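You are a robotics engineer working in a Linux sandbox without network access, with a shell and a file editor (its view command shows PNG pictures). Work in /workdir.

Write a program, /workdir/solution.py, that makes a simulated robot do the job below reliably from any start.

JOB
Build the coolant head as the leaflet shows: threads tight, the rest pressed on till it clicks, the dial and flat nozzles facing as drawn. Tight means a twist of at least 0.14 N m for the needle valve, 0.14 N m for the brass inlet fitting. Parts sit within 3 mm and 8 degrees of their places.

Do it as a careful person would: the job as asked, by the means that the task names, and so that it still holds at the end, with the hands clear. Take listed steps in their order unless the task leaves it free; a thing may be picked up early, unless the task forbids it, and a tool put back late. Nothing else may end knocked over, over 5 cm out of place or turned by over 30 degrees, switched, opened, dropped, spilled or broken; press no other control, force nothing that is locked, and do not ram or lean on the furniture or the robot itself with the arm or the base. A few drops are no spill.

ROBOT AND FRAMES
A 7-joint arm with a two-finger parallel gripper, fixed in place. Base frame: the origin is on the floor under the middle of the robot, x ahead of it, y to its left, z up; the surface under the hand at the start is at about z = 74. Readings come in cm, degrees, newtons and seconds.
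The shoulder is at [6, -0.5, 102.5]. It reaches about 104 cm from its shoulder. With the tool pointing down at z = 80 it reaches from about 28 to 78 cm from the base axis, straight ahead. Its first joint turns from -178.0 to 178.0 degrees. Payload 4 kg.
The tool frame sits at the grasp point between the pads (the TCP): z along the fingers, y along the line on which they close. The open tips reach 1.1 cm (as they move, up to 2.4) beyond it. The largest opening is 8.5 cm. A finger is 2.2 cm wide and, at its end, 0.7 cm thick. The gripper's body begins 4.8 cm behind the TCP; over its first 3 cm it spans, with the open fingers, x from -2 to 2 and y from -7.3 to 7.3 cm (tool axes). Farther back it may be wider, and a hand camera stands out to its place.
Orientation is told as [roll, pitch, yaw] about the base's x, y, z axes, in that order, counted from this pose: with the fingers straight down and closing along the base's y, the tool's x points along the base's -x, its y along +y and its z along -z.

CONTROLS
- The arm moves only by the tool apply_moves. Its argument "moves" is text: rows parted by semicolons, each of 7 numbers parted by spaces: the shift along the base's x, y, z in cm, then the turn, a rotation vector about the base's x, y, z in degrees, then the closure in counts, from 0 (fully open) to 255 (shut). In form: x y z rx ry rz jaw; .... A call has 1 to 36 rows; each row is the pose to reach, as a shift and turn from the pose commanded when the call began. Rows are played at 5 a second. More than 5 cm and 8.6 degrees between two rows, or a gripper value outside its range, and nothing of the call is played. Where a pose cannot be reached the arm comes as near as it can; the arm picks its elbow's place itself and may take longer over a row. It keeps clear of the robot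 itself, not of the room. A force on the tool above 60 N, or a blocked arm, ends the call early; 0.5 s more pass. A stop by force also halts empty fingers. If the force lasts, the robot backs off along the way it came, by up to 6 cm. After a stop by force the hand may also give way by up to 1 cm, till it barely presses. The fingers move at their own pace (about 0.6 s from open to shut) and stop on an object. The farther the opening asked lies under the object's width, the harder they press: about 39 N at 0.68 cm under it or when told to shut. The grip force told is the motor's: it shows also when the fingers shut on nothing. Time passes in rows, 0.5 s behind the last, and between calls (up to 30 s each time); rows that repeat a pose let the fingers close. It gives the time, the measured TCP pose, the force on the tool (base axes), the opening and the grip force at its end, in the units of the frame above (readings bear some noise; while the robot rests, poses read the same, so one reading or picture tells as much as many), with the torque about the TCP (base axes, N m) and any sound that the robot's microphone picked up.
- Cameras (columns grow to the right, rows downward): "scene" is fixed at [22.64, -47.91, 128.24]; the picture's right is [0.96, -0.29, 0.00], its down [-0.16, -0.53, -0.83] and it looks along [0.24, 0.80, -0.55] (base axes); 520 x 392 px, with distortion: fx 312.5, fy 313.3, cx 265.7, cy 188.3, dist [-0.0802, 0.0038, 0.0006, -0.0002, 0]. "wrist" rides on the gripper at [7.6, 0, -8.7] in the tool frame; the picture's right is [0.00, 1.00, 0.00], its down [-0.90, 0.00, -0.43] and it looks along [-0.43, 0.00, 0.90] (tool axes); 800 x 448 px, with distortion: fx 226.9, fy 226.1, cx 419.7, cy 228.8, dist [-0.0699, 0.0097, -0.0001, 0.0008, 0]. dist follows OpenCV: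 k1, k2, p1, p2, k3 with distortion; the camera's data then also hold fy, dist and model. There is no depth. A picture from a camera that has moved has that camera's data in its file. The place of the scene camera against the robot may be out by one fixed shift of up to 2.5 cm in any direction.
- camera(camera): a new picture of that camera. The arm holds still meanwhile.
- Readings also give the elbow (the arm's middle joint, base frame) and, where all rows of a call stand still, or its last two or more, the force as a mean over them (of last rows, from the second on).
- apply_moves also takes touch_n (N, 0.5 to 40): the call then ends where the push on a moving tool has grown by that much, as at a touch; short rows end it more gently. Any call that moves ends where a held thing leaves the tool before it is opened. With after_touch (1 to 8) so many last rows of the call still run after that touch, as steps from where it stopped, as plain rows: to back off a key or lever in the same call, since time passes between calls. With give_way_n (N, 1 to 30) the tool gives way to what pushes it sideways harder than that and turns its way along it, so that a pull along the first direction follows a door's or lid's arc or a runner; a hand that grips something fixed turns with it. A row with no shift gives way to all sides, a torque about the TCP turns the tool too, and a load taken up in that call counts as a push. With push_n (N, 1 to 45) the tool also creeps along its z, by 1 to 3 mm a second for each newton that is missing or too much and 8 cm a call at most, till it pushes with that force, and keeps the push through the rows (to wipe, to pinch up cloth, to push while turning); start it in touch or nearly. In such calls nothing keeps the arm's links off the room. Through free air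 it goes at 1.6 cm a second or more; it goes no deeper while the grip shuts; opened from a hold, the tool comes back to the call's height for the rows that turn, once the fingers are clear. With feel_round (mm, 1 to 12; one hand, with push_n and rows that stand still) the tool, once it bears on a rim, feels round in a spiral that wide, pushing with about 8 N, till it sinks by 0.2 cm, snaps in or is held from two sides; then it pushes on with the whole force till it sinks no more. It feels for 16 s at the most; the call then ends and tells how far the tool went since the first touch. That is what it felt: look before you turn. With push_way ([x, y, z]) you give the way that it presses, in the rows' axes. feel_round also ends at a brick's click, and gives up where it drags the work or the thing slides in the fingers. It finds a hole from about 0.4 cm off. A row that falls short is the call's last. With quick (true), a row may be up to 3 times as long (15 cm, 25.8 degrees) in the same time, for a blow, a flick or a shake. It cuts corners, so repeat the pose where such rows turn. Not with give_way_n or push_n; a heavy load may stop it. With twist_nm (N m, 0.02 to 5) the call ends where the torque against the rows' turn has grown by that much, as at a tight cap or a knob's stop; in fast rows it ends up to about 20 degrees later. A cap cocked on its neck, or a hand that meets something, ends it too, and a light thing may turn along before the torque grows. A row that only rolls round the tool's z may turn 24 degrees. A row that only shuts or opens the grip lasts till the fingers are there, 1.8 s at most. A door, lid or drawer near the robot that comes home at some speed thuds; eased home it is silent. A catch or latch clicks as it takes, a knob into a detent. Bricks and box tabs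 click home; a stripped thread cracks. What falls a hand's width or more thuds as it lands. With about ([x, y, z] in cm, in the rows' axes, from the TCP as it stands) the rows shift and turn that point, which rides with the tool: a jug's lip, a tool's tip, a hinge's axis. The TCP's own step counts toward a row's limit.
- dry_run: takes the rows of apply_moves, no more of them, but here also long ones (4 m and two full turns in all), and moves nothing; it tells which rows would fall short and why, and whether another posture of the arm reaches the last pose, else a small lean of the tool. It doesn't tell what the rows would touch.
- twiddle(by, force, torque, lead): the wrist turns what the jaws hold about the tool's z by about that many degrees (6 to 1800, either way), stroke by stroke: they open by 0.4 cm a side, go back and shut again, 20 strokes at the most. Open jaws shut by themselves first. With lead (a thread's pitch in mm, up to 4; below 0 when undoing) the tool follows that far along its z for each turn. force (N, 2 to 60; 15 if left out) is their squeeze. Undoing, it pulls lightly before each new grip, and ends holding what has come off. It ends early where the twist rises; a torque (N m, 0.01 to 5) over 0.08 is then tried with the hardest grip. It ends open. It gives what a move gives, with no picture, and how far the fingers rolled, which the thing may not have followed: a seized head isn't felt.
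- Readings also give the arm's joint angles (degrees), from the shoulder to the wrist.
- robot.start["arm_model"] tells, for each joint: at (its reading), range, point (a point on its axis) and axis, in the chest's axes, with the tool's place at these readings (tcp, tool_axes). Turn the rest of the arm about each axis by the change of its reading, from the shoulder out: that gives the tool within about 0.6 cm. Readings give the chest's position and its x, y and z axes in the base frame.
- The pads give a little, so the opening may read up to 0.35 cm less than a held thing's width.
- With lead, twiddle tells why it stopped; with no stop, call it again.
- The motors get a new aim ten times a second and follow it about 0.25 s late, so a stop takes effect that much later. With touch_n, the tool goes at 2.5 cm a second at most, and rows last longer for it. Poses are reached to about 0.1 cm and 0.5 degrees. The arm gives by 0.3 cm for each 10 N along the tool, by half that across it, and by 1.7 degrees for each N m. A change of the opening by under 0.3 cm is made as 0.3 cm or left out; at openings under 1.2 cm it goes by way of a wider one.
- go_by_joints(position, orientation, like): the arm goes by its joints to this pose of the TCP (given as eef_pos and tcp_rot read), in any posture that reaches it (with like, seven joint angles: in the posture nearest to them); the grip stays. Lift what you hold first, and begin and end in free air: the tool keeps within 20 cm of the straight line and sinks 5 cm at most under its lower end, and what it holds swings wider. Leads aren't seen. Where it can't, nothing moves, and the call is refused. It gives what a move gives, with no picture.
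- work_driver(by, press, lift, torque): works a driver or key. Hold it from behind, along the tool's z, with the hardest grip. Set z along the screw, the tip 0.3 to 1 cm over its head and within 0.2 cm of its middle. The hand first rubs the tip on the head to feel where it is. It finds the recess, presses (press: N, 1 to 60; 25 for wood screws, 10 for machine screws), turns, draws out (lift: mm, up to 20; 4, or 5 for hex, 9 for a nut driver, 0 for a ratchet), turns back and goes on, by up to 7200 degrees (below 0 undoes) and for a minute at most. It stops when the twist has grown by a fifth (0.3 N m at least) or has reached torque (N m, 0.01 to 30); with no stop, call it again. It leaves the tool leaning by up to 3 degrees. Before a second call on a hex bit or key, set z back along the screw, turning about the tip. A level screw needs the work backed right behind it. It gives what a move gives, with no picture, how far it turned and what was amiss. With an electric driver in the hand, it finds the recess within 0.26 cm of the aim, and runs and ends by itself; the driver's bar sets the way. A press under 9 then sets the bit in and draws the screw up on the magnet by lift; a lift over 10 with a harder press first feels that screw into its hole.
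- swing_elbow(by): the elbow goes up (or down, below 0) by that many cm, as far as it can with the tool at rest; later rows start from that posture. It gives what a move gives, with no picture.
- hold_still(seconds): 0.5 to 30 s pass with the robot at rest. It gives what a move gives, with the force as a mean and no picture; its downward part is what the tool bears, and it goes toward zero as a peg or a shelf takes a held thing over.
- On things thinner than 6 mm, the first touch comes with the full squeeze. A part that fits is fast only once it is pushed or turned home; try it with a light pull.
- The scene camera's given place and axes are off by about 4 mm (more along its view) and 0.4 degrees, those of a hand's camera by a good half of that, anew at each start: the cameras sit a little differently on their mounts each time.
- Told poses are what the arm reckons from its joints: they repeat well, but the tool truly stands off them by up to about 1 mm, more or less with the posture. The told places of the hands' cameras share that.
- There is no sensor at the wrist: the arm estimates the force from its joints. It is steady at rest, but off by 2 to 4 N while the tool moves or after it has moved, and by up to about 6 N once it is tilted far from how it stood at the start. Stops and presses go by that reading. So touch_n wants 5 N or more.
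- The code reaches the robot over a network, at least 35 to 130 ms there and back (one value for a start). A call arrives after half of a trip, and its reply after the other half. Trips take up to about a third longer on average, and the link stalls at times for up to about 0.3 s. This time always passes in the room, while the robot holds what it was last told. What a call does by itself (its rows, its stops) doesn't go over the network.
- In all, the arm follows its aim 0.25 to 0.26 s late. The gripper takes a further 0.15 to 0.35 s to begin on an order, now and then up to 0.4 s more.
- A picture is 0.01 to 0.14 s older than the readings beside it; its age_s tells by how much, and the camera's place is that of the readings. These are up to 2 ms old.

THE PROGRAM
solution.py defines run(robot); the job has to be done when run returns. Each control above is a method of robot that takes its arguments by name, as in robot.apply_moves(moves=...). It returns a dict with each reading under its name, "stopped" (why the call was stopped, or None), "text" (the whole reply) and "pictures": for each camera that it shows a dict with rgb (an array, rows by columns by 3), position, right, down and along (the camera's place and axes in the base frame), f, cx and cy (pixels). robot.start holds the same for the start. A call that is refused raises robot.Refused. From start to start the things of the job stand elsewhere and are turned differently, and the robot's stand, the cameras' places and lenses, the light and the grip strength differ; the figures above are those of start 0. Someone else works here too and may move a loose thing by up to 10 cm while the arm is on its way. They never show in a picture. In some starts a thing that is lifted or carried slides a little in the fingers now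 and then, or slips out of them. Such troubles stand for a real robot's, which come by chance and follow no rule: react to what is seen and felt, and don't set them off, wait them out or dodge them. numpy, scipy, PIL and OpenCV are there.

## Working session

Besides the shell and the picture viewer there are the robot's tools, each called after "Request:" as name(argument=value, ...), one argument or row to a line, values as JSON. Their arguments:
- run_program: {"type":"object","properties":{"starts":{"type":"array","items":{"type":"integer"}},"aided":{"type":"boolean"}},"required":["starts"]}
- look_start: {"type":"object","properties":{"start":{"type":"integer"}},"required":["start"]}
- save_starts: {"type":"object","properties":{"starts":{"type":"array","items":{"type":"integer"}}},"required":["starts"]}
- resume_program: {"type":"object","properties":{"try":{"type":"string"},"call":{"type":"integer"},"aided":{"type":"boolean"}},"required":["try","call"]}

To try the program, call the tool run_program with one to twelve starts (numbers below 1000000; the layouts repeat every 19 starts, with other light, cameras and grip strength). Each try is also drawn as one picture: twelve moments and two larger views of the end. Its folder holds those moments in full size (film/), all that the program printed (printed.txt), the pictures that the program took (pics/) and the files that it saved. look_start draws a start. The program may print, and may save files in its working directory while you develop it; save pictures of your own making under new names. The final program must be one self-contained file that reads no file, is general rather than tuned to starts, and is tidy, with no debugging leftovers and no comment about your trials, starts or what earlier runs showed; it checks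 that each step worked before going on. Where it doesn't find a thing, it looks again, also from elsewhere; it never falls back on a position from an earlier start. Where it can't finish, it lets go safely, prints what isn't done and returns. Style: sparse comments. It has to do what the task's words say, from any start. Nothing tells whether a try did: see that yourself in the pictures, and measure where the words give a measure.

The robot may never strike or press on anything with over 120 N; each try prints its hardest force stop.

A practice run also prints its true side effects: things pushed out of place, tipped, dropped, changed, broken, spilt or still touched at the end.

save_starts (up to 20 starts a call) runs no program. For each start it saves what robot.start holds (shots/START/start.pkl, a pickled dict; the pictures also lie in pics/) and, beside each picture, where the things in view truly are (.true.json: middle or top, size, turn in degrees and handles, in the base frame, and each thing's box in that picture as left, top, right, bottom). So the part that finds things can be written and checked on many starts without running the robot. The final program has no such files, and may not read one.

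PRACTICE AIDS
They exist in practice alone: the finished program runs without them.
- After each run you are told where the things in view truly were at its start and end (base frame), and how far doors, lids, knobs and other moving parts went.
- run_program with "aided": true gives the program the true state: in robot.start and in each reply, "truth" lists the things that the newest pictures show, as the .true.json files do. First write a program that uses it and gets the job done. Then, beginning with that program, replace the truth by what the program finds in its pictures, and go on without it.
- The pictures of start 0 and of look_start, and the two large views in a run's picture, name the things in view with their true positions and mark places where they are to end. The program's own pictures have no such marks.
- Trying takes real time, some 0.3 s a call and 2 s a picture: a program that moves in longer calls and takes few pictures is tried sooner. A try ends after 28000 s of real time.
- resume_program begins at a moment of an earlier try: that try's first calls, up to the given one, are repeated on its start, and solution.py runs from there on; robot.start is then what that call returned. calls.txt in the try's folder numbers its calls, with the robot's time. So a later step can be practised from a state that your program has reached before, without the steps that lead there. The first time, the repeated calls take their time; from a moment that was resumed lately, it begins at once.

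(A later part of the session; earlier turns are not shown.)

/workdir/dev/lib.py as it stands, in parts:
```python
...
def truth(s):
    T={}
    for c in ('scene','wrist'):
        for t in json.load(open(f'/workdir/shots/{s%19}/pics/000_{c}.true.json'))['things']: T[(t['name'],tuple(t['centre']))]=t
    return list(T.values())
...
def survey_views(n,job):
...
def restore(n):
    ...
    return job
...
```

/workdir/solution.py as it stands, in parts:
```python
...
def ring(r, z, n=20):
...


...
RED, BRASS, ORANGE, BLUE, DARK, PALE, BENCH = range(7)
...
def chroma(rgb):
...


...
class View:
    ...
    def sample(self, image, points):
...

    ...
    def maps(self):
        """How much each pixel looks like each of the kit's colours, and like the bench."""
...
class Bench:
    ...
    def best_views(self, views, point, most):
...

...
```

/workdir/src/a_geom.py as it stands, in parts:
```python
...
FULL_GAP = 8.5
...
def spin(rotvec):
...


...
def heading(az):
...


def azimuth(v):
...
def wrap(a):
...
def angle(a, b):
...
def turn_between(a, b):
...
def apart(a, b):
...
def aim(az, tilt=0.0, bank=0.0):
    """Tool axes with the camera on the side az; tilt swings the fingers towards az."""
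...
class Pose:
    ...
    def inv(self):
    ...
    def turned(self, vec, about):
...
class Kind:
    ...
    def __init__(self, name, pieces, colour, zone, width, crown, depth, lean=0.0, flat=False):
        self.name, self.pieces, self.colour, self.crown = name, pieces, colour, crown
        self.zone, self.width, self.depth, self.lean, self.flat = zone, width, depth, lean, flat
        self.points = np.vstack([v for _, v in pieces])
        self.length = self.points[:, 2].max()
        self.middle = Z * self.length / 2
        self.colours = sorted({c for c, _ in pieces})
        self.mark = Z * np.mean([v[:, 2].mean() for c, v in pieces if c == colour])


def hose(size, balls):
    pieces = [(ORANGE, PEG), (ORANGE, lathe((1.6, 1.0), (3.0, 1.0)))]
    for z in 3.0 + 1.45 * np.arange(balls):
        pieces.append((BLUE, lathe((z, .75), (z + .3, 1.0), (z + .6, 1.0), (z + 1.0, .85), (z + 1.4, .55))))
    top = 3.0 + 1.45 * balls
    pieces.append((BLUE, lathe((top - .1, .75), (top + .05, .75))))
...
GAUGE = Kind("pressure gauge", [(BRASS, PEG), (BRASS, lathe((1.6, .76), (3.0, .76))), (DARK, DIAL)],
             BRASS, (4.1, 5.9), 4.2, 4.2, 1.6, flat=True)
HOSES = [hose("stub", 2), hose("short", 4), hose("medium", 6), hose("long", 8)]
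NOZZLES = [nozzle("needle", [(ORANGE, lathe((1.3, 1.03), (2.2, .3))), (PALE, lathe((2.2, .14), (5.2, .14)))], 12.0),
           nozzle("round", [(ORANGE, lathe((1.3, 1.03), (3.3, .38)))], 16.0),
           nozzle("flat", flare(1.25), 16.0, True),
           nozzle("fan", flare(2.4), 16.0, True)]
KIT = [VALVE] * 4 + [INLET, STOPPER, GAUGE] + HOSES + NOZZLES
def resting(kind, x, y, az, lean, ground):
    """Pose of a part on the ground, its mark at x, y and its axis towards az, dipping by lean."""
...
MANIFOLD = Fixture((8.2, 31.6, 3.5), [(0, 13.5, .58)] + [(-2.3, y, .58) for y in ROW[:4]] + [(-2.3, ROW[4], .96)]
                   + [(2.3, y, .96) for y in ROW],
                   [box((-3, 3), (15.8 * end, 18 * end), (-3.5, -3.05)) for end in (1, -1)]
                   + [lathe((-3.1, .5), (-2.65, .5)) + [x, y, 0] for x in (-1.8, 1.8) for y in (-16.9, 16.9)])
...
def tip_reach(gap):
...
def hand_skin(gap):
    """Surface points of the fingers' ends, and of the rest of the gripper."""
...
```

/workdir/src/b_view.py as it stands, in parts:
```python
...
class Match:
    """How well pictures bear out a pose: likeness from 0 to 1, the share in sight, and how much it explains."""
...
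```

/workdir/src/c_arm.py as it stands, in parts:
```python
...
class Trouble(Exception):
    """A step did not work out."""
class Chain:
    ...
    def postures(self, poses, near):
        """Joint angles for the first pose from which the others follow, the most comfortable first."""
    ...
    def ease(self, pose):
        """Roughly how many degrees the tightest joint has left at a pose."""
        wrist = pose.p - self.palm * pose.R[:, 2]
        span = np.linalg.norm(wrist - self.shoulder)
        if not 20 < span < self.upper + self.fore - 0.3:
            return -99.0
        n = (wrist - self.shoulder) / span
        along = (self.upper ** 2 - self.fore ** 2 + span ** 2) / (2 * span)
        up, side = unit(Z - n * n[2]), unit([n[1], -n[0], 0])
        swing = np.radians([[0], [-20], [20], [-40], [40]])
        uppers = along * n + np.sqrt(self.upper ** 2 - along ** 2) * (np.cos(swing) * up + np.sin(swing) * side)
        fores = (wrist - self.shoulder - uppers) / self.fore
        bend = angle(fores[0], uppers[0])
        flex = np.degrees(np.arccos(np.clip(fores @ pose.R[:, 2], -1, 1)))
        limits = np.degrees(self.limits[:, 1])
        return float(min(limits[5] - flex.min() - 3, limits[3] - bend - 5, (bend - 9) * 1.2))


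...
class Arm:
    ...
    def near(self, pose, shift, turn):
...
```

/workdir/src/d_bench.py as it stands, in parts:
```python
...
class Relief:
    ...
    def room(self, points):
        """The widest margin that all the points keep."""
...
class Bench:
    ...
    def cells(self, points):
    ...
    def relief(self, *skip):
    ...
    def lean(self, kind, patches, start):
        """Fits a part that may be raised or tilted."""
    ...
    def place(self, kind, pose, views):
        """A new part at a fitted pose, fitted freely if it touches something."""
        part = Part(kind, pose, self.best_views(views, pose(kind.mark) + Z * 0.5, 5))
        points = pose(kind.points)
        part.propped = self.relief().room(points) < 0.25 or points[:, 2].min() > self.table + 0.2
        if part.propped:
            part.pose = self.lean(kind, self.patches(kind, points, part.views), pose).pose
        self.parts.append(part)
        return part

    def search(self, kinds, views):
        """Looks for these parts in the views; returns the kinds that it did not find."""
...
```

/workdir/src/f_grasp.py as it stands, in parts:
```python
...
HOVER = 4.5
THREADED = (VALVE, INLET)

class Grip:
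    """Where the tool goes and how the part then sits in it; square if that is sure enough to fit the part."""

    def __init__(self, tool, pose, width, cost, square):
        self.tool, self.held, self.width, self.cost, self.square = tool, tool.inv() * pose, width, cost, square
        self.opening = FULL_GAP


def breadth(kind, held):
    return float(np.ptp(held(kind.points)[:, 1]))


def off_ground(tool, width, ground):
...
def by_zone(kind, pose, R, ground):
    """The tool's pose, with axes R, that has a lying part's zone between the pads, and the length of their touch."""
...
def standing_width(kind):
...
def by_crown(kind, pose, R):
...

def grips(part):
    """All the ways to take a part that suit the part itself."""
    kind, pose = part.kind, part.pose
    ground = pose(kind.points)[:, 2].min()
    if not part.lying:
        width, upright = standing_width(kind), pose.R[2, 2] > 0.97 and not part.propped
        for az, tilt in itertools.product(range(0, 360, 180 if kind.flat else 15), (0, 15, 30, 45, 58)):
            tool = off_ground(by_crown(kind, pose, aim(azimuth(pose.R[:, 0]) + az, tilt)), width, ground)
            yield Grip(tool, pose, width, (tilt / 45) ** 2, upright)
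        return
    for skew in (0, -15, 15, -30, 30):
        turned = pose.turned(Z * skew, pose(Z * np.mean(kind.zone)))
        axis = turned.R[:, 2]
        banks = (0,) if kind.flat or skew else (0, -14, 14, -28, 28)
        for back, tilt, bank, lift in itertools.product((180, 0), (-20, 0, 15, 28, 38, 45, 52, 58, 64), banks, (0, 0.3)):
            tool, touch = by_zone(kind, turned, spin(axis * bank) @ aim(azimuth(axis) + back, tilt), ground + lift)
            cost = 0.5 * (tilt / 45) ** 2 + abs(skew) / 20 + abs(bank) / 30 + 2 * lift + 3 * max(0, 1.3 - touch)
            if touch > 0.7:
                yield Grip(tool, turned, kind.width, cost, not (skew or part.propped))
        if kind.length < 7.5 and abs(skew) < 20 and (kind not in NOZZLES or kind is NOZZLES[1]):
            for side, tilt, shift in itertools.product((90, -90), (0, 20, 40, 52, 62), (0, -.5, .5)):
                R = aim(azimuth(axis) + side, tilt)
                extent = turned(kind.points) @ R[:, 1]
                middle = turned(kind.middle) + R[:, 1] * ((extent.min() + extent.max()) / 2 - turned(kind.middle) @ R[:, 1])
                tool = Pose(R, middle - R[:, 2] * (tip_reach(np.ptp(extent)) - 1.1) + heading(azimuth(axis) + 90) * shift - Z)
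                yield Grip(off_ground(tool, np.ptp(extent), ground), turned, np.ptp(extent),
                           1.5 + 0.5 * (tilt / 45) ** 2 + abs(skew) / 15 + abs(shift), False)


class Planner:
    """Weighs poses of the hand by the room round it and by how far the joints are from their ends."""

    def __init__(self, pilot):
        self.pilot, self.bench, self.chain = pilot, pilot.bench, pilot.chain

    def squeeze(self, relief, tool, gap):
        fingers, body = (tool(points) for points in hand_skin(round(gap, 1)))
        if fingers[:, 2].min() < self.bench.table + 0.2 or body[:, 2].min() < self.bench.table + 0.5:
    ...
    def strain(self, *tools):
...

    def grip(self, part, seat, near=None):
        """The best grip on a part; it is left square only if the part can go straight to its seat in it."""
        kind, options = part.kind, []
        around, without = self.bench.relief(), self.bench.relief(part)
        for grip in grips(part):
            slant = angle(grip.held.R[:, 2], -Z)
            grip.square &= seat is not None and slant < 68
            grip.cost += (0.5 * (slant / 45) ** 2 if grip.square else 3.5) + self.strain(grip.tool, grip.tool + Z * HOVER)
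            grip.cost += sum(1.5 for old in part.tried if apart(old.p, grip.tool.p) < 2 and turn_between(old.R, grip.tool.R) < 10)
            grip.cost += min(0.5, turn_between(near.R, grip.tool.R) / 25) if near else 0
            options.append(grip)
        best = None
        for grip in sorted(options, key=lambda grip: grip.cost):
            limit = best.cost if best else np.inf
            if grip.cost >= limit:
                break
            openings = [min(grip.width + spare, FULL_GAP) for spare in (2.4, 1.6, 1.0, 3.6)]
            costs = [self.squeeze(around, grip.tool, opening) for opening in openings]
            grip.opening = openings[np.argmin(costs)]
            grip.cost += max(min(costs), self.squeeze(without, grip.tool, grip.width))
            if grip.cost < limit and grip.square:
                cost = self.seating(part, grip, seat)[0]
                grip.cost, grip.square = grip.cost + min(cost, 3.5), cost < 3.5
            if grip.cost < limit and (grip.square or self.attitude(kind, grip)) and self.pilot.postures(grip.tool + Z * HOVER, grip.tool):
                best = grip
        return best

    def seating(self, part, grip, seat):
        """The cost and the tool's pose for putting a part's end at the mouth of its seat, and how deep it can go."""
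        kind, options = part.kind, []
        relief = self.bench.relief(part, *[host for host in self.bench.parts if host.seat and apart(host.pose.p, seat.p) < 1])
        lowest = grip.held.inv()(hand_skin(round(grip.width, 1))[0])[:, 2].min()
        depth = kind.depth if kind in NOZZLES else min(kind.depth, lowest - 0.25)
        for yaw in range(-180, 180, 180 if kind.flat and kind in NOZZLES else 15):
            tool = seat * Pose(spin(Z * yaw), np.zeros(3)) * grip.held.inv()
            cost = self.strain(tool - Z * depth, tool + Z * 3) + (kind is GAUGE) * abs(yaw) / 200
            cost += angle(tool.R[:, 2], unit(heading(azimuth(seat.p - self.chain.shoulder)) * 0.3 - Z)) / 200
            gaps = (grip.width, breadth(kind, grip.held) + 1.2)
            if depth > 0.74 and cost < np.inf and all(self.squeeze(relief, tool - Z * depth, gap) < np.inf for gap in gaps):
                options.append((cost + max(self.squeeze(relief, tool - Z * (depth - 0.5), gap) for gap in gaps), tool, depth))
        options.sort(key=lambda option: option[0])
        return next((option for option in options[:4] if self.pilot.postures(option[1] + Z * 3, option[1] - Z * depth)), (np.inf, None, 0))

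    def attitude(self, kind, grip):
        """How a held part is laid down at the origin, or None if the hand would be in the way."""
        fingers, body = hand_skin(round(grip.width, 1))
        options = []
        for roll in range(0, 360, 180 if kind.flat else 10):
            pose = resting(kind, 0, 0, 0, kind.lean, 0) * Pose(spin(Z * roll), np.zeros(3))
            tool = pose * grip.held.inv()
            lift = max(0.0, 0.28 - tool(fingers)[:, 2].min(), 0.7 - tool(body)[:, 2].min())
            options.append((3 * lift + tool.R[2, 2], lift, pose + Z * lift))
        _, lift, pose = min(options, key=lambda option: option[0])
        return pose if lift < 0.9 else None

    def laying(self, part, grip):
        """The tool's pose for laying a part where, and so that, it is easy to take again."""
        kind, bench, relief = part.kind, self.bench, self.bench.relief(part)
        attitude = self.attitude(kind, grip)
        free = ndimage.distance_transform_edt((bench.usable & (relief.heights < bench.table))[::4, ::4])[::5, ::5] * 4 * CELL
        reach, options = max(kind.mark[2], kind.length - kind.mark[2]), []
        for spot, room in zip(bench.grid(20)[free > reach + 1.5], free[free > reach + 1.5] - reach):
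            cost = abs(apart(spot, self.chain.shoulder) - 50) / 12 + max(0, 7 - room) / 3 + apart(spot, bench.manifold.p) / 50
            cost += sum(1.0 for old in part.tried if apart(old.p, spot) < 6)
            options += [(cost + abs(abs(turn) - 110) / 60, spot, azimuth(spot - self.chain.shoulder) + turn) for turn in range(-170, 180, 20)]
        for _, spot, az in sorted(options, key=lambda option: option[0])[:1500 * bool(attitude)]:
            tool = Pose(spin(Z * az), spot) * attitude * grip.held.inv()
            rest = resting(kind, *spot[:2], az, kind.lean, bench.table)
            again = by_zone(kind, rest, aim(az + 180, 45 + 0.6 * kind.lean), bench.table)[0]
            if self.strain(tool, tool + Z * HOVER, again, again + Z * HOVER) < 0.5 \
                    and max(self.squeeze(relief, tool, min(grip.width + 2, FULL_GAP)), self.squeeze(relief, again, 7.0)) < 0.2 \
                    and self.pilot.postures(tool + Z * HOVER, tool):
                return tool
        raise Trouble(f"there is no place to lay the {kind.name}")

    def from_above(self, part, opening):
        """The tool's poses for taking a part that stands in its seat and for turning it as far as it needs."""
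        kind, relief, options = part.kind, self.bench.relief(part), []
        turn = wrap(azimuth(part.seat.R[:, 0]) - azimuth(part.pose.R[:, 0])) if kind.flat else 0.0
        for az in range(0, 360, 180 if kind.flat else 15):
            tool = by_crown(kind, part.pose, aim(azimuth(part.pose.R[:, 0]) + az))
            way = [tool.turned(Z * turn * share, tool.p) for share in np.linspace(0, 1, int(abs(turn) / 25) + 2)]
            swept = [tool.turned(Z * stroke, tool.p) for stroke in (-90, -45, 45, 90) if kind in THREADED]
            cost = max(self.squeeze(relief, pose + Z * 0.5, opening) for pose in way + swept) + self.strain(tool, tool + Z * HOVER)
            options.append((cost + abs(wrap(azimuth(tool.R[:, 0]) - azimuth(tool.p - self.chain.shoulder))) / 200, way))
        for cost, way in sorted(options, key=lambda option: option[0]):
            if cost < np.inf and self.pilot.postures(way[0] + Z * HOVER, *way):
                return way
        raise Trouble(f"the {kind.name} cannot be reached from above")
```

View /workdir/tmp/v.png

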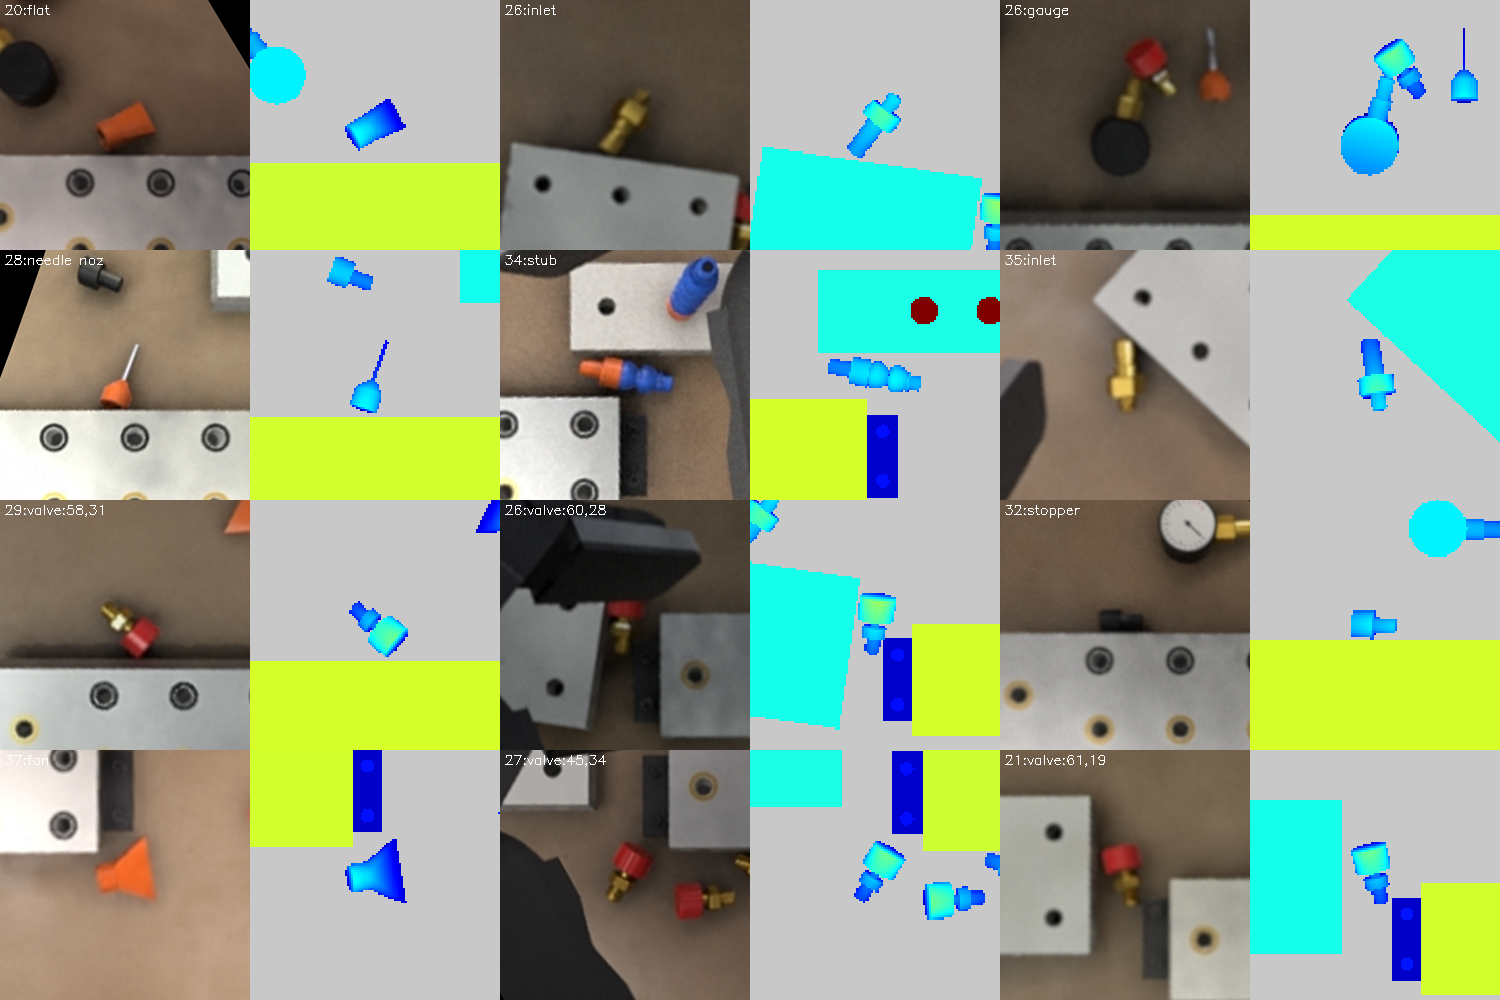

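```bash
cd /workdir && python3 - <<'E'
s=open('src/f_grasp.py').read()
a=s.index('class Grip:'); b=s.index('def breadth')
s=s[:a]+'''class Grip:
    """Where the tool goes and how the part then sits in it; square if that is sure enough to fit the part."""

    def __init__(self, tool, pose, width, risk, square):
        self.tool, self.held, self.width, self.risk, self.square = tool, tool.inv() * pose, width, risk, square
        self.opening, self.cost = FULL_GAP, 0.5 * (angle(tool.R[:, 2], -Z) / 45) ** 2


'''+s[b:]
a=s.index('def grips(part)'); b=s.index('class Planner')
s=s[:a]+'''def square_grips(part, ground):
    """Grips across the part's axis, at the place meant for it."""
    kind, pose, axis = part.kind, part.pose, part.pose.R[:, 2]
    if part.lying:
        for tilt, bank in itertools.product((15, 28, 38, 45, 51, 57, 62), (0,) if kind.flat else (0, -14, 14, -28, 28)):
            tool, touch = by_zone(kind, pose, spin(axis * bank) @ aim(azimuth(-axis), tilt), ground)
            if touch > 0.7:
                yield Grip(tool, pose, kind.width, abs(bank) / 30 + 3 * max(0, 1.3 - touch), True)
    else:
        for az, tilt in itertools.product(range(0, 360, 180 if kind.flat else 15), (0, 15, 30, 45, 58)):
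            tool = by_crown(kind, pose, aim(azimuth(pose.R[:, 0]) + az, tilt))
            yield Grip(off_ground(tool, standing_width(kind), ground), pose, standing_width(kind), 0.0, True)


def any_grips(part, ground):
    """Grips from any side and at any place where the pads find opposite faces of a lying part."""
    surface = part.pose(part.kind.surface)
    for az, tilt, lift in itertools.product(range(0, 360, 15), (-20, 0, 20, 40, 52, 62), (0, 0.4)):
        tool = Pose(aim(azimuth(part.pose.R[:, 2]) + az, tilt), part.pose(part.kind.mark) - 5 * Z)
        tool = off_ground(tool, 2.0, ground + lift)
        ahead = heading(azimuth(part.pose.R[:, 2]) + az)
        along = (surface - tool([0, 0, tip_reach(2.0) - 1.1])) @ ahead
        for shift in np.arange(along.min(), along.max(), max(0.4, np.ptp(along) / 15)):
            x, y, z = (tool + ahead * shift).inv()(surface).T
            outside = np.maximum(np.abs(x) - 1.1, z - tip_reach(2.0))
            sure, maybe = outside < -0.15, outside < 0.2
            if sure.sum() < 20 or not 0.9 < np.ptp(y[maybe]) < min(7.5, np.ptp(y[sure]) + 0.3):
                continue
            low, high = y[sure].min(), y[sure].max()
            a, b = (np.c_[x, z][sure & (np.abs(y - side) < 0.04)] for side in (low, high))
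            askew = np.linalg.norm(np.maximum(0, np.maximum(a.min(0) - b.max(0), b.min(0) - a.max(0)))) / (high - low)
            spread = min(np.linalg.norm(np.ptp(side, axis=0)) for side in (a, b))
            touch = (tool + ahead * shift)(np.insert((a.mean(0) + b.mean(0)) / 2, 1, 0))
            if askew < 0.45:
                centred = tool + ahead * shift + tool.R[:, 1] * (low + high) / 2 + tool.R[:, 2] * (tip_reach(2.0) - tip_reach(high - low))
                risk = 5 * askew + max(0, 1.3 - spread) + 2 * lift + abs((touch - part.pose(part.kind.mark)) @ ahead) / 2.5
                yield Grip(centred, part.pose, high - low, risk + 2 * (np.ptp(y[maybe]) - high + low), False)


'''+s[b:]
a=s.index('    def grip(self'); b=s.index('    def seating')
s=s[:a]+'''    def grip(self, part, seat, near=None):
        """The best grip on a part: a square one to take it straight to its seat, or one to lay it down afresh."""
        ground = max(self.bench.table, part.pose(part.kind.points)[:, 2].min())
        squares = [grip for grip in square_grips(part, ground) if angle(grip.held.R[:, 2], -Z) < 68]
        direct = self.best(part, squares, seat, near) if seat and not part.propped else None
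        if direct and direct.risk < 1.8:
            return direct
        fetch = self.best(part, list((any_grips if part.lying else square_grips)(part, ground)), None, near)
        return fetch if fetch and (not direct or fetch.risk + 1.0 < direct.risk) else direct

    def best(self, part, grips, seat, near):
        around, without, best = self.bench.relief(), self.bench.relief(part), None
        for grip in grips:
            grip.square = seat is not None
            grip.risk += sum(1.5 for old in part.tried if apart(old.p, grip.tool.p) < 1 and turn_between(old.R, grip.tool.R) < 10)
            grip.cost += 0.5 * (angle(grip.held.R[:, 2], -Z) / 45) ** 2 * grip.square
            grip.cost += min(0.4, turn_between(near.R, grip.tool.R) / 25) if near else 0
        for grip in sorted(grips, key=lambda grip: grip.risk + grip.cost):
            limit = best.risk + best.cost - grip.cost if best else np.inf
            grip.risk += self.strain(grip.tool, grip.tool + Z * HOVER) if grip.risk < limit else 0
            closed = self.squeeze(without, grip.tool, grip.width) if grip.risk < limit else np.inf
            if grip.risk + closed >= limit:
                continue
            openings = [(min(grip.width + spare, FULL_GAP), risk) for spare, risk in ((2.4, 0), (3.6, .05), (1.6, .2), (1.1, .6), (.7, 1.5))]
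            risk, grip.opening = min((max(closed, self.squeeze(without, grip.tool, gap)) + risk, gap) for gap, risk in openings
                                     if gap > grip.width + 3 or self.squeeze(around, grip.tool, gap) < np.inf)
            grip.risk += risk if self.squeeze(around, grip.tool, grip.opening) < np.inf else np.inf
            extra = np.inf if grip.risk >= limit else self.seating(part, grip, seat)[0] if seat else self.attitude(part.kind, grip)[0]
            if grip.risk + extra < limit and self.pilot.postures(grip.tool + Z * HOVER, grip.tool):
                best, grip.cost = grip, grip.cost + extra
        return best

'''+s[b:]
s=s.replace('''"""How a held part is laid down at the origin, or None if the hand would be in the way."""''','''"""The cost of laying a held part down, by how far it has to fall, and its pose for that over the origin."""''')
s=s.replace("return pose if lift < 0.9 else None","return lift if lift < 0.9 else np.inf, pose")
s=s.replace("attitude = self.attitude(kind, grip)\n","attitude = self.attitude(kind, grip)[1]\n").replace("[:1500 * bool(attitude)]","[:1500]")
open('src/f_grasp.py','w').write(s)

s=open('src/a_geom.py').read()
s=s.replace('''        self.mark = Z * np.mean([v[:, 2].mean() for c, v in pieces if c == colour])
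''','''        self.mark = Z * np.mean([v[:, 2].mean() for c, v in pieces if c == colour])

    @functools.cached_property
    def surface(self):
        edges = np.vstack([v[ConvexHull(v).simplices[:, pair]] for _, v in self.pieces for pair in ([0, 1], [1, 2], [0, 2])])
        points = np.linspace(edges[:, 0], edges[:, 1], 20).reshape(-1, 3)
        return points[np.unique(np.round(points / 0.2), axis=0, return_index=True)[1]]
''')
open('src/a_geom.py','w').write(s)
s=open('src/d_bench.py').read()
s=s.replace('''        if part.propped:
            part.pose = self.lean(kind, self.patches(kind, points, part.views), pose).pose
''','''        if part.propped:
            patches = self.patches(kind, points, part.views)
            leaning = self.lean(kind, patches, pose)
            if leaning.likeness > Match(patches, pose).likeness + 0.03:
                part.pose = leaning.pose
''')
open('src/d_bench.py','w').write(s)
E
cat > tmp/p1.py <<'E'
exec(open('dev/lib.py').read())
def seats(b):
    ports=[b.manifold*Pose(spin(Z*90),h) for h in MANIFOLD.holes]
    return [*ports[1:5],ports[0],ports[5],ports[10],*ports[6:10],*[p+Z*(h.length-h.depth) for p,h in zip(ports[6:10],HOSES)]]
def desc(part,g): 
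    rel=angle(g.held.R[:,2]*[1,1,1],Y); return f'{g.risk:.1f} t{angle(g.tool.R[:,2],-Z):.0f}'+('' if g.square else f' a{min(rel,180-rel):.0f} w{g.width:.1f}')
for n in map(int,sys.argv[1:]):
    job=restore(n); b=job.bench; pl=Planner(job.pilot); out=[]; t=time.time()
    first={id(p):pl.grip(p,None) for p in b.parts if p.kind in NOZZLES and abs(b.manifold.inv()(p.middle)[0])<12 and abs(b.manifold.inv()(p.middle)[1])<22}
    for kind,seat in zip(KIT,seats(b)):
        part=[p for p in b.parts if p.kind is kind and not p.seat][0]; s=kind.name[:2]+kind.name.split()[-1][:3]+':'
        for hop in range(3):
            g=pl.grip(part,seat)
            if (g is None or g.risk>2) and first.get(id(part)) and not hop: s+='<first '+desc(part,first[id(part)])+'>'
            if g is None: s+=f'NONE d{apart(part.middle,b.shoulder):.0f} rel{wrap(azimuth(part.pose.R[:,2])-azimuth(part.middle-b.shoulder)):.0f}'; break
            if g.square:
                if g.risk>1.2 or g.cost>2.5: s+=f'[{desc(part,g)} c{g.cost:.1f}]'
                break
            s+=f'({desc(part,g)})' if g.risk>1.2 else '()'
            try: tool=pl.laying(part,g)
            except Trouble: s+='NOLAY'; break
            p=tool*g.held; part.pose=resting(kind,*p(kind.mark)[:2],azimuth(p.R[:,2]),kind.lean,b.table); part.propped=False
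        else: s+='LOOP'
        part.seat=seat; part.pose=seat-Z*(kind.depth-.3)
        if kind not in NOZZLES+HOSES[1:]:
            try: pl.from_above(part,standing_width(kind)+2)
            except Trouble: s+='NOTOP'
        part.pose=seat-Z*kind.depth
        if s[-1]!=':': out.append(s)
    print(n,round(time.time()-t),*out,flush=True)
E
export OMP_NUM_THREADS=1 OPENBLAS_NUM_THREADS=1; (python3 tmp/d1.py 19 23 25 26 27 >/dev/null;python3 tmp/p1.py 19 20 21 22 23 24 25 26 27  > tmp/o1.txt 2>&1 ) &  (python3 tmp/d1.py 28 32 34 35 >/dev/null; python3 tmp/p1.py 28 29 30 31 32 33 34 35 36 37 > tmp/o2.txt 2>&1); wait; cat tmp/o1.txt tmp/o2.txt
```

```text
19 10 neval:() ststo:() flnoz:() fanoz:()[0.0 t62 c3.0]
20 11 neval:() infit:() sthos:() nenoz:() ronoz:[1.4 t45 c1.7] flnoz:<first 1.7 t0 a16 w4.0>(2.5 t20 a34 w4.1)[0.0 t62 c2.7] fanoz:()[0.0 t62 c3.8]
21 12 neval:(1.7 t0 a20 w4.5) neval:() infit:() prgau:() sthos:() flnoz:()[0.0 t57 c2.9] fanoz:[0.4 t57 c3.6]
22 11 neval:(1.5 t0 a14 w4.5) infit:() ststo:() prgau:(1.3 t20 a90 w1.5) fanoz:()
23 10 neval:() infit:() ststo:() prgau:()NOTOP flnoz:()[0.4 t57 c2.9] fanoz:[1.1 t57 c3.8]
24 9 neval:() ststo:() prgau:() sthos:(1.5 t20 a0 w6.8) ronoz:() flnoz:[0.0 t62 c2.6] fanoz:()[0.0 t62 c3.4]
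25 12 neval:(1.5 t40 a20 w4.5) neval:(1.5 t0 a14 w4.5) neval:() infit:(1.6 t0 a90 w2.6) ststo:() nenoz:(1.6 t20 a46 w2.4) flnoz:() fanoz:[0.0 t57 c2.8]
26 14 neval:() neval:(2.8 t20 a14 w4.3) neval:(1.3 t0 a20 w4.5) infit:() prgau:() sthos:() nenoz:() ronoz:() flnoz:()[0.0 t51 c3.2] fanoz:()[0.0 t62 c3.3]
27 12 neval:(2.4 t0 a20 w4.5) neval:() ststo:() prgau:() nenoz:[1.3 t40 c2.1] flnoz:()[0.0 t62 c3.1] fanoz:()()()LOOP
28 10 neval:() infit:() ststo:() nenoz:(1.8 t20 a90 w2.0) ronoz:() flnoz:() fanoz:[0.4 t45 c3.8]
29 13 neval:(1.7 t0 a20 w4.5) neval:(1.6 t0 a14 w4.5) neval:() infit:() ststo:() prgau:() flnoz:(1.8 t20 a61 w2.3) fanoz:()[0.0 t62 c3.3]
30 9 neval:[1.8 t38 c0.9] sthos:(1.4 t0 a90 w2.0) ronoz:() flnoz:[0.4 t62 c2.6] fanoz:()[0.0 t62 c3.4]
31 9 neval:() infit:() ronoz:() flnoz:[0.5 t45 c2.9] fanoz:[0.4 t62 c2.7]
32 12 neval:() infit:() ststo:() sthos:() nenoz:() ronoz:() flnoz:(1.6 t0 a16 w4.0)[0.0 t62 c3.1] fanoz:[0.8 t62 c3.4]
33 10 neval:() infit:() ronoz:() flnoz:()()()LOOP fanoz:()[0.0 t62 c4.2]
34 12 neval:() neval:() neval:(1.7 t20 a1 w4.2) sthos:(7.0 t62 a45 w2.3) nenoz:() ronoz:() flnoz:[0.0 t62 c3.1] fanoz:()[0.0 t62 c4.0]
35 11 neval:() neval:(1.6 t0 a20 w4.5) infit:() sthos:() ronoz:[1.4 t45 c1.9] flnoz:() fanoz:()[0.0 t62 c3.1]
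Traceback (most recent call last):
  File "/workdir/tmp/p1.py", line 13, in <module>
    g=pl.grip(part,seat)
  File "/workdir/src/f_grasp.py", line 112, in grip
    fetch = self.best(part, list((any_grips if part.lying else square_grips)(part, ground)), None, near)
  File "/workdir/src/f_grasp.py", line 129, in best
    risk, grip.opening = min((max(closed, self.squeeze(without, grip.tool, gap)) + risk, gap) for gap, risk in openings
                         ~~~^^^^^^^^^^^^^^^^^^^^^^^^^^^^^^^^^^^^^^^^^^^^^^^^^^^^^^^^^^^^^^^^^^^^^^^^^^^^^^^^^^^^^^^^^^^
ValueError: min() iterable argument is empty
```

```bash
cd /workdir && python3 - <<'E'
s=open('src/f_grasp.py').read()
a=s.index('            risk, grip.opening = min('); b=s.index('            extra = np.inf if')
s=s[:a]+'''            risk, grip.opening = min(((max(closed, self.squeeze(without, grip.tool, gap)) + risk, gap) for gap, risk in openings
                                      if self.squeeze(around, grip.tool, gap) < np.inf), default=(np.inf, FULL_GAP))
            grip.risk += risk
'''+s[b:]
open('src/f_grasp.py','w').write(s)
E
cat > tmp/p2.py <<'E'
exec(open('tmp/p1.py').read().split('for n in map')[0])
for n,k in ((27,14),(33,13),(33,14),(32,14)):
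    job=restore(n); b=job.bench; pl=Planner(job.pilot); S=seats(b); kind=KIT[k]; ch=pl.chain
    if n==27: print(np.degrees(ch.limits).round(), ch.upper,ch.fore,ch.palm)
    for th in (51,57,62):
        rest=resting(kind,50,0,90,kind.lean,b.table); tool=by_zone(kind,rest,aim(270,th),b.table)[0]; held=tool.inv()*rest
        for yaw in (0,180):
            T=S[k]*Pose(spin(Z*yaw),np.zeros(3))*held.inv(); q=ch.postures([T+Z*3,T-Z*.9],job.arm.joints)
            print(n,k,th,yaw,round(ch.ease(T+Z*3)),round(ch.ease(T-Z*.9)),len(q),len(job.pilot.postures(T+Z*3,T-Z*.9)),np.degrees(q[0]).round() if len(q) else '')
job=restore(23); b=job.bench; pl=Planner(job.pilot); S=seats(b)
g=[p for p in b.parts if p.kind is GAUGE][0]; g.seat=S[6]; g.pose=S[6]-Z*1.3
for az in (0,180):
    tool=by_crown(GAUGE,g.pose,aim(azimuth(g.pose.R[:,0])+az)); r=b.relief(g); f,bd=[tool(p) for p in hand_skin(4.2)]
    print(az,r.room(f),r.room(bd),pl.strain(tool),bd[bd[:,2]<r.layers[-1][1][b.cells(bd)]+.2][:3])
print([(p.kind.name,p.pose.p) for p in b.parts if not p.lying])
E
python3 tmp/p2.py
```

```text
[[-175.  175.]
 [-126.  126.]
 [-175.  175.]
 [   2.  145.]
 [-175.  175.]
 [-117.  117.]
 [-175.  175.]] 42.076013356780855 31.44118477411435 30.950171243468095
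27 14 51 0 -5 -8 0 0 
27 14 51 180 -99 -99 0 0 
27 14 57 0 0 -3 9 9 [-18.  17. -42. 138. 129.  32.  40.]
27 14 57 180 -99 -99 0 0 
27 14 62 0 5 2 83 30 [ -9.  13. -29. 134. 117.  20.  53.]
27 14 62 180 -22 -15 0 0 
33 13 51 0 -9 -11 0 0 
33 13 51 180 -99 -99 0 0 
33 13 57 0 -3 -6 0 0 
33 13 57 180 -99 -23 0 0 
33 13 62 0 1 -1 48 30 [ -22.   18.  -33.  138.  -38.  -23. -144.]
33 13 62 180 -16 -11 0 0 
33 14 51 0 -6 -9 0 0 
33 14 51 180 -99 -99 0 0 
33 14 57 0 -1 -4 0 0 
33 14 57 180 -99 -99 0 0 
33 14 62 0 4 1 82 30 [ -47.   16.  -47.  135.  -36.  -12. -135.]
33 14 62 180 -21 -15 0 0 
32 14 51 0 -5 -8 0 0 
32 14 51 180 -99 -99 0 0 
32 14 57 0 0 -3 10 10 [-18.  17. -42. 138. 129.  32.  40.]
32 14 57 180 -99 -99 0 0 
32 14 62 0 5 2 83 30 [ -9.  13. -29. 134. 117.  20.  53.]
32 14 62 180 -22 -15 0 0 
0 1.5 0.0 0.0 [[63.92 -9.94 85.1 ]
 [63.92 -9.38 85.1 ]
 [63.92 -9.94 85.1 ]]
180 1.5 0.0 0.0 [[63.92 -9.38 85.1 ]
 [63.92 -9.94 85.1 ]
 [63.92 -9.38 85.1 ]]
[('medium hose', array([ 62.72, -19.31,  74.71])), ('long hose', array([64.81, -9.94, 74.71])), ('short hose', array([65.86, -5.26, 74.71])), ('pressure gauge', array([58.72, -8.55, 76.11]))]
```

```bash
cd /workdir && python3 - <<'E'
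s=open('src/f_grasp.py').read()
s=s.replace("(15, 28, 38, 45, 51, 57, 62)","(15, 28, 38, 45, 51, 57, 61, 64)")
a=s.index('    def from_above')
s=s[:a]+'''    def from_above(self, part, opening):
        """The tool's poses for taking a part that stands in its seat and for turning it as far as it needs."""
        kind, relief, options = part.kind, self.bench.relief(part), []
        turn = wrap(azimuth(part.seat.R[:, 0]) - azimuth(part.pose.R[:, 0])) if kind.flat else 0.0
        strokes = (-90, -45, 45, 90) if kind in THREADED else ()
        for az, tilt in itertools.product(range(0, 360, 180 if kind.flat else 15), (0, -15, 15, -30, 30, 45) if kind.flat else (0,)):
            tool = by_crown(kind, part.pose, aim(azimuth(part.pose.R[:, 0]) + az, tilt))
            way = [tool.turned(Z * by, part.pose.p) for by in np.linspace(0, turn, int(abs(turn) / 15) + 2)]
            cost = max(self.squeeze(relief, pose + Z * 0.3, opening) for pose in way + [tool.turned(Z * by, tool.p) for by in strokes])
            cost += self.strain(*way, tool + Z * HOVER) + abs(tilt) / 40
            options.append((cost + abs(wrap(azimuth(tool.R[:, 0]) - azimuth(tool.p - self.chain.shoulder))) / 200, way))
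        for cost, way in sorted(options, key=lambda option: option[0]):
            if cost < np.inf and self.pilot.postures(way[0] + Z * HOVER, *way):
                return way
        raise Trouble(f"the {kind.name} cannot be reached from above")
'''
open('src/f_grasp.py','w').write(s)
s=open('src/c_arm.py').read()
s=s.replace("limits[3] - bend - 5","limits[3] - bend - 2")
open('src/c_arm.py','w').write(s)
s=open('tmp/p1.py').read()
s=s.replace("part.seat=seat; part.pose=seat-Z*(kind.depth-.3)","part.seat=seat; part.pose=(pl.seating(part,g,seat)[1]*g.held if g and g.square else seat)-Z*(kind.depth-.3)")
s=s.replace("try: pl.from_above(part,standing_width(kind)+2)","try:\n                w=pl.from_above(part,standing_width(kind)+1.6)\n                if kind is GAUGE: s+=f'turn{len(w)*15-22} t{angle(w[0].R[:,2],-Z):.0f}'")
open('tmp/p1.py','w').write(s)
E
cat > tmp/p2.py <<'E'
exec(open('tmp/p1.py').read().split('for n in map')[0])
job=restore(34); b=job.bench; pl=Planner(job.pilot); S=seats(b)
p=[p for p in b.parts if p.kind is HOSES[0]][0]; print(p.pose.p,p.pose.R[:,2],[f[1].p for f in b.fixtures])
g=pl.grip(p,None); print(desc(p,g))
r=b.relief(p)
for g in any_grips(p,b.table):
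    if g.width>6 and g.risk<2.5 and g.cost<.2 and g.tool.p[2]<77:
        f,bd=[g.tool(x) for x in hand_skin(round(g.width+1.1,1))]
        if g.cost<.01: print(desc(p,g),g.tool.p,round(azimuth(g.tool.R[:,0])),r.room(f),r.room(bd),b.relief().room(f))
E
python3 tmp/p2.py
```

```text
[58.1   2.1  74.91] [-0.19 -0.98  0.  ] [array([51.56, 15.11, 77.41]), array([55.06, 43.6 , 76.31]), array([62.08, -9.57, 76.31])]
1.7 t0 a0 w6.8
2.2 t0 a15 w6.7 [56.92 -0.94 75.92] -26 0.0 0.0 0.0
1.8 t0 a15 w6.8 [57.27 -1.14 75.91] -26 0.0 0.0 0.0
1.8 t0 a15 w6.8 [57.63 -1.32 75.91] -26 0.0 0.0 0.0
1.9 t0 a15 w6.7 [57.97 -1.53 75.93] -26 0.0 0.15 0.0
0.5 t0 a0 w6.8 [56.48 -1.05 75.9 ] -11 0.3 0.44999999999999996 0.3
0.2 t0 a0 w6.8 [56.87 -1.13 75.9 ] -11 0.15 0.44999999999999996 0.15
0.0 t0 a0 w6.8 [57.26 -1.21 75.9 ] -11 0.0 0.44999999999999996 0.0
0.0 t0 a0 w6.8 [57.66 -1.28 75.9 ] -11 0.0 0.44999999999999996 0.0
0.2 t0 a0 w6.8 [58.05 -1.36 75.9 ] -11 0.0 0.44999999999999996 0.0
0.5 t0 a0 w6.8 [58.44 -1.43 75.9 ] -11 0.0 0.3 0.0
1.5 t0 a0 w6.8 [56.48 -1.05 76.3 ] -11 0.3 0.44999999999999996 0.3
1.2 t0 a0 w6.8 [56.87 -1.13 76.3 ] -11 0.15 0.44999999999999996 0.15
1.0 t0 a0 w6.8 [57.26 -1.21 76.3 ] -11 0.0 0.44999999999999996 0.0
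1.0 t0 a0 w6.8 [57.66 -1.28 76.3 ] -11 0.0 0.75 0.0
1.3 t0 a0 w6.8 [58.05 -1.36 76.3 ] -11 0.0 0.75 0.0
1.6 t0 a0 w6.8 [58.44 -1.43 76.3 ] -11 0.0 0.3 0.0
1.9 t0 a15 w6.7 [56.87 -1.33 75.93] 4 0.0 0.44999999999999996 0.0
1.8 t0 a15 w6.8 [57.27 -1.26 75.9 ] 4 0.0 0.44999999999999996 0.0
1.8 t0 a15 w6.8 [57.67 -1.23 75.9 ] 4 0.0 0.3 0.0
2.2 t0 a15 w6.7 [58.06 -1.16 75.92] 4 0.0 0.0 0.0
1.9 t0 a15 w6.7 [57.98 -1.54 75.93] 154 0.0 0.0 0.0
1.8 t0 a15 w6.8 [57.64 -1.32 75.91] 154 0.0 0.0 0.0
1.8 t0 a15 w6.8 [57.28 -1.14 75.91] 154 0.0 0.0 0.0
2.0 t0 a15 w6.7 [56.93 -0.95 75.92] 154 0.0 0.15 0.0
0.5 t0 a0 w6.8 [58.44 -1.43 75.9 ] 169 0.0 0.15 0.0
0.2 t0 a0 w6.8 [58.05 -1.36 75.9 ] 169 0.0 0.15 0.0
0.0 t0 a0 w6.8 [57.66 -1.28 75.9 ] 169 0.0 0.15 0.0
0.0 t0 a0 w6.8 [57.26 -1.21 75.9 ] 169 0.0 0.15 0.0
0.2 t0 a0 w6.8 [56.87 -1.13 75.9 ] 169 0.15 0.15 0.15
0.5 t0 a0 w6.8 [56.48 -1.05 75.9 ] 169 0.3 0.44999999999999996 0.3
1.6 t0 a0 w6.8 [58.44 -1.43 76.3 ] 169 0.0 0.3 0.0
1.3 t0 a0 w6.8 [58.05 -1.36 76.3 ] 169 0.0 0.44999999999999996 0.0
1.0 t0 a0 w6.8 [57.66 -1.28 76.3 ] 169 0.0 0.3 0.0
1.0 t0 a0 w6.8 [57.26 -1.21 76.3 ] 169 0.0 0.44999999999999996 0.0
1.2 t0 a0 w6.8 [56.87 -1.13 76.3 ] 169 0.15 0.44999999999999996 0.15
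1.5 t0 a0 w6.8 [56.48 -1.05 76.3 ] 169 0.3 0.44999999999999996 0.3
2.2 t0 a15 w6.7 [58.07 -1.16 75.92] -176 0.0 0.0 0.0
1.8 t0 a15 w6.8 [57.68 -1.23 75.9 ] -176 0.0 0.3 0.0
1.8 t0 a15 w6.8 [57.28 -1.26 75.9 ] -176 0.0 0.44999999999999996 0.0
1.9 t0 a15 w6.7 [56.88 -1.33 75.93] -176 0.0 0.44999999999999996 0.0
```

```bash
cd /workdir && grep -h "feel_round" runs/01*/solution.py runs/01*/calls.txt | cut -c1-260 | head; grep -h "twiddle" runs/0*/calls.txt | cut -c1-200 | head -8;  grep -h "strokes" runs/0*/printed.txt | cut -c1-260 | head; cat > tmp/g1.py <<'E'
exec(open('dev/lib.py').read())
for n in range(19,38):
    job=restore(n); b=job.bench; V=survey_views(n,job); g=[p for p in b.parts if p.kind is GAUGE][0]
    pts=g.pose(np.vstack([ring(r,1.1)[:,[0,2,1]] for r in (.5,.9,1.3)])+5*Z)
    hb=[t['centre'] for t in truth(n) if 'long' in t['name']][0]
    print(n,[(round(float(v.sample(v.maps[...,DARK],pts).mean()),1),round(float(np.median(v.sample(chroma(v.rgb)[2],pts))/v.eye.bench[2]),2)) for v in b.best_views(V,g.middle+Z,4)],(b.fixtures[2][1].p-hb)[:2])
E
python3 tmp/g1.py
```

```text
    a.play([a.goal]*10,push_n=28,feel_round=5); a.tell('feel'); print(a.reply['text']); inhand(a,SHORT,H,'felt')
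    a.play([a.goal]*10,push_n=28,feel_round=5); a.tell('feel'); print(a.reply['text'][-400:]); inhand(a,SHORT,H,'felt')
29 97.2 s twiddle
31 136.9 s twiddle
33 148.7 s twiddle
23 46.5 s twiddle
31 77.8 s twiddle
32 97.2 s twiddle
33 116.7 s twiddle
34 136.1 s twiddle
twiddle t 97.2 p [54.13, 28.14, 80.73]  F [0.33 0.53 0.29] T [0.23, 0.13, 0.06] gap 3.8 0.1 ['fingers rolled: 720.0', 'strokes: 5'] 
twiddle t 136.9 p [54.17, 28.19, 80.56]  F [1.41 0.12 1.66] T [0.16, 0.27, 0.11] gap 3.8 0.0 ['fingers rolled: 322.0', 'strokes: 4', 'stopped: the twist at the wrist rose to the torque asked for'] the twist at the wrist rose to the torque asked for
twiddle t 148.7 p [54.17, 28.2, 80.59]  F [ 0.68  0.02 -0.02] T [0.13, 0.06, 0.03] gap 3.8 0.0 ['fingers rolled: 2.0', 'strokes: 2', 'stopped: the twist at the wrist rose to the torque asked for'] the twist at the wrist rose to the torque asked for
twiddle t 46.5 p [56.4, 33.8, 84.32] m-g [0. 0. 0.]  F [2.32 0.83 4.31] T [-0.02, 0.16, 0.13] gap 0.0 31.1 ['fingers rolled: 0.0', 'strokes: 0', 'stopped: the jaws are shut, and hold nothing']
twiddle 0.2 t 77.8 p [56.46, 33.5, 80.3] m-g [0. 0. 0.]  F [-0.64  0.19  0.17] T [0.16, -0.15, -0.03] gap 4.1 0.1 ['fingers rolled: 200.0', 'strokes: 3']
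twiddle 0.3 t 97.2 p [56.55, 33.59, 80.35] m-g [0. 0. 0.]  F [-0.62 -0.02  0.29] T [0.13, 0.02, 0.17] gap 4.1 0.0 ['fingers rolled: 200.0', 'strokes: 3']
twiddle 0.45 t 116.7 p [56.45, 33.52, 80.31] m-g [0. 0. 0.]  F [-0.02 -0.27  1.9 ] T [0.32, 0.07, 0.08] gap 4.1 0.0 ['fingers rolled: 200.0', 'strokes: 3']
twiddle 0.6 t 136.1 p [56.49, 33.5, 80.23] m-g [0. 0. 0.]  F [0.36 0.68 1.17] T [0.01, 0.0, 0.11] gap 4.1 0.2 ['fingers rolled: 200.0', 'strokes: 3']
twiddle 0.8 t 156.1 p [56.51, 33.47, 80.19] m-g [0. 0. 0.]  F [-0.45  1.2   0.98] T [-0.17, 0.08, 0.16] gap 4.1 0.0 ['fingers rolled: 200.0', 'strokes: 3']
twiddle 1.1 t 175.2 p [56.46, 33.5, 80.06] m-g [0. 0. 0.]  F [0.76 0.88 0.21] T [0.02, 0.11, 0.11] gap 4.07 0.1 ['fingers rolled: 200.0', 'strokes: 2']
19 [(1.0, 0.41), (1.0, 0.51), (1.0, 0.46), (1.0, 0.42)] [-0.2   0.42]
20 [(1.0, 0.46), (1.0, 0.29), (1.0, 0.41), (1.0, 0.39)] [-0.12  0.29]
21 [(1.0, 0.33), (1.0, 0.35), (1.0, 0.3), (1.0, 0.29)] [0.03 0.27]
22 [(1.0, 0.32), (1.0, 0.31), (1.0, 0.27), (1.0, 0.36)] [-0.01  0.25]
23 [(1.0, 0.38), (1.0, 0.28), (1.0, 0.36), (1.0, 0.35)] [0.01 0.16]
24 [(1.0, 0.4), (0.8, 0.56), (1.0, 0.44), (1.0, 0.32)] [0.01 0.15]
25 [(1.0, 0.39), (1.0, 0.43), (1.0, 0.45), (0.9, 0.46)] [0.08 0.27]
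26 [(1.0, 0.33), (1.0, 0.37), (1.0, 0.41), (1.0, 0.35)] [0.12 0.41]
27 [(1.0, 0.45), (1.0, 0.35), (1.0, 0.35), (1.0, 0.34)] [0.08 0.27]
28 [(1.0, 0.38), (1.0, 0.34), (1.0, 0.3), (1.0, 0.3)] [-0.06  0.17]
29 [(1.0, 0.32), (1.0, 0.34), (1.0, 0.23), (1.0, 0.39)] [-0.11  0.15]
30 [(1.0, 0.45), (1.0, 0.43), (1.0, 0.29), (1.0, 0.31)] [0.05 0.45]
31 [(1.0, 0.36), (1.0, 0.34), (1.0, 0.51), (1.0, 0.32)] [-0.07  0.28]
32 [(0.0, 1.87), (0.0, 1.81), (0.0, 1.88), (0.0, 1.97)] [0.04 0.48]
33 [(1.0, 0.35), (1.0, 0.46), (0.5, 0.68), (1.0, 0.38)] [-0.02  0.28]
34 [(1.0, 0.43), (1.0, 0.33), (1.0, 0.39), (1.0, 0.38)] [0.08 0.43]
35 [(1.0, 0.31), (1.0, 0.41), (1.0, 0.31), (1.0, 0.28)] [0.02 0.1 ]
36 [(1.0, 0.38), (1.0, 0.39), (1.0, 0.36), (1.0, 0.29)] [-0.06  0.47]
37 [(1.0, 0.33), (1.0, 0.3), (1.0, 0.33), (1.0, 0.36)] [-0.07  0.27]
```

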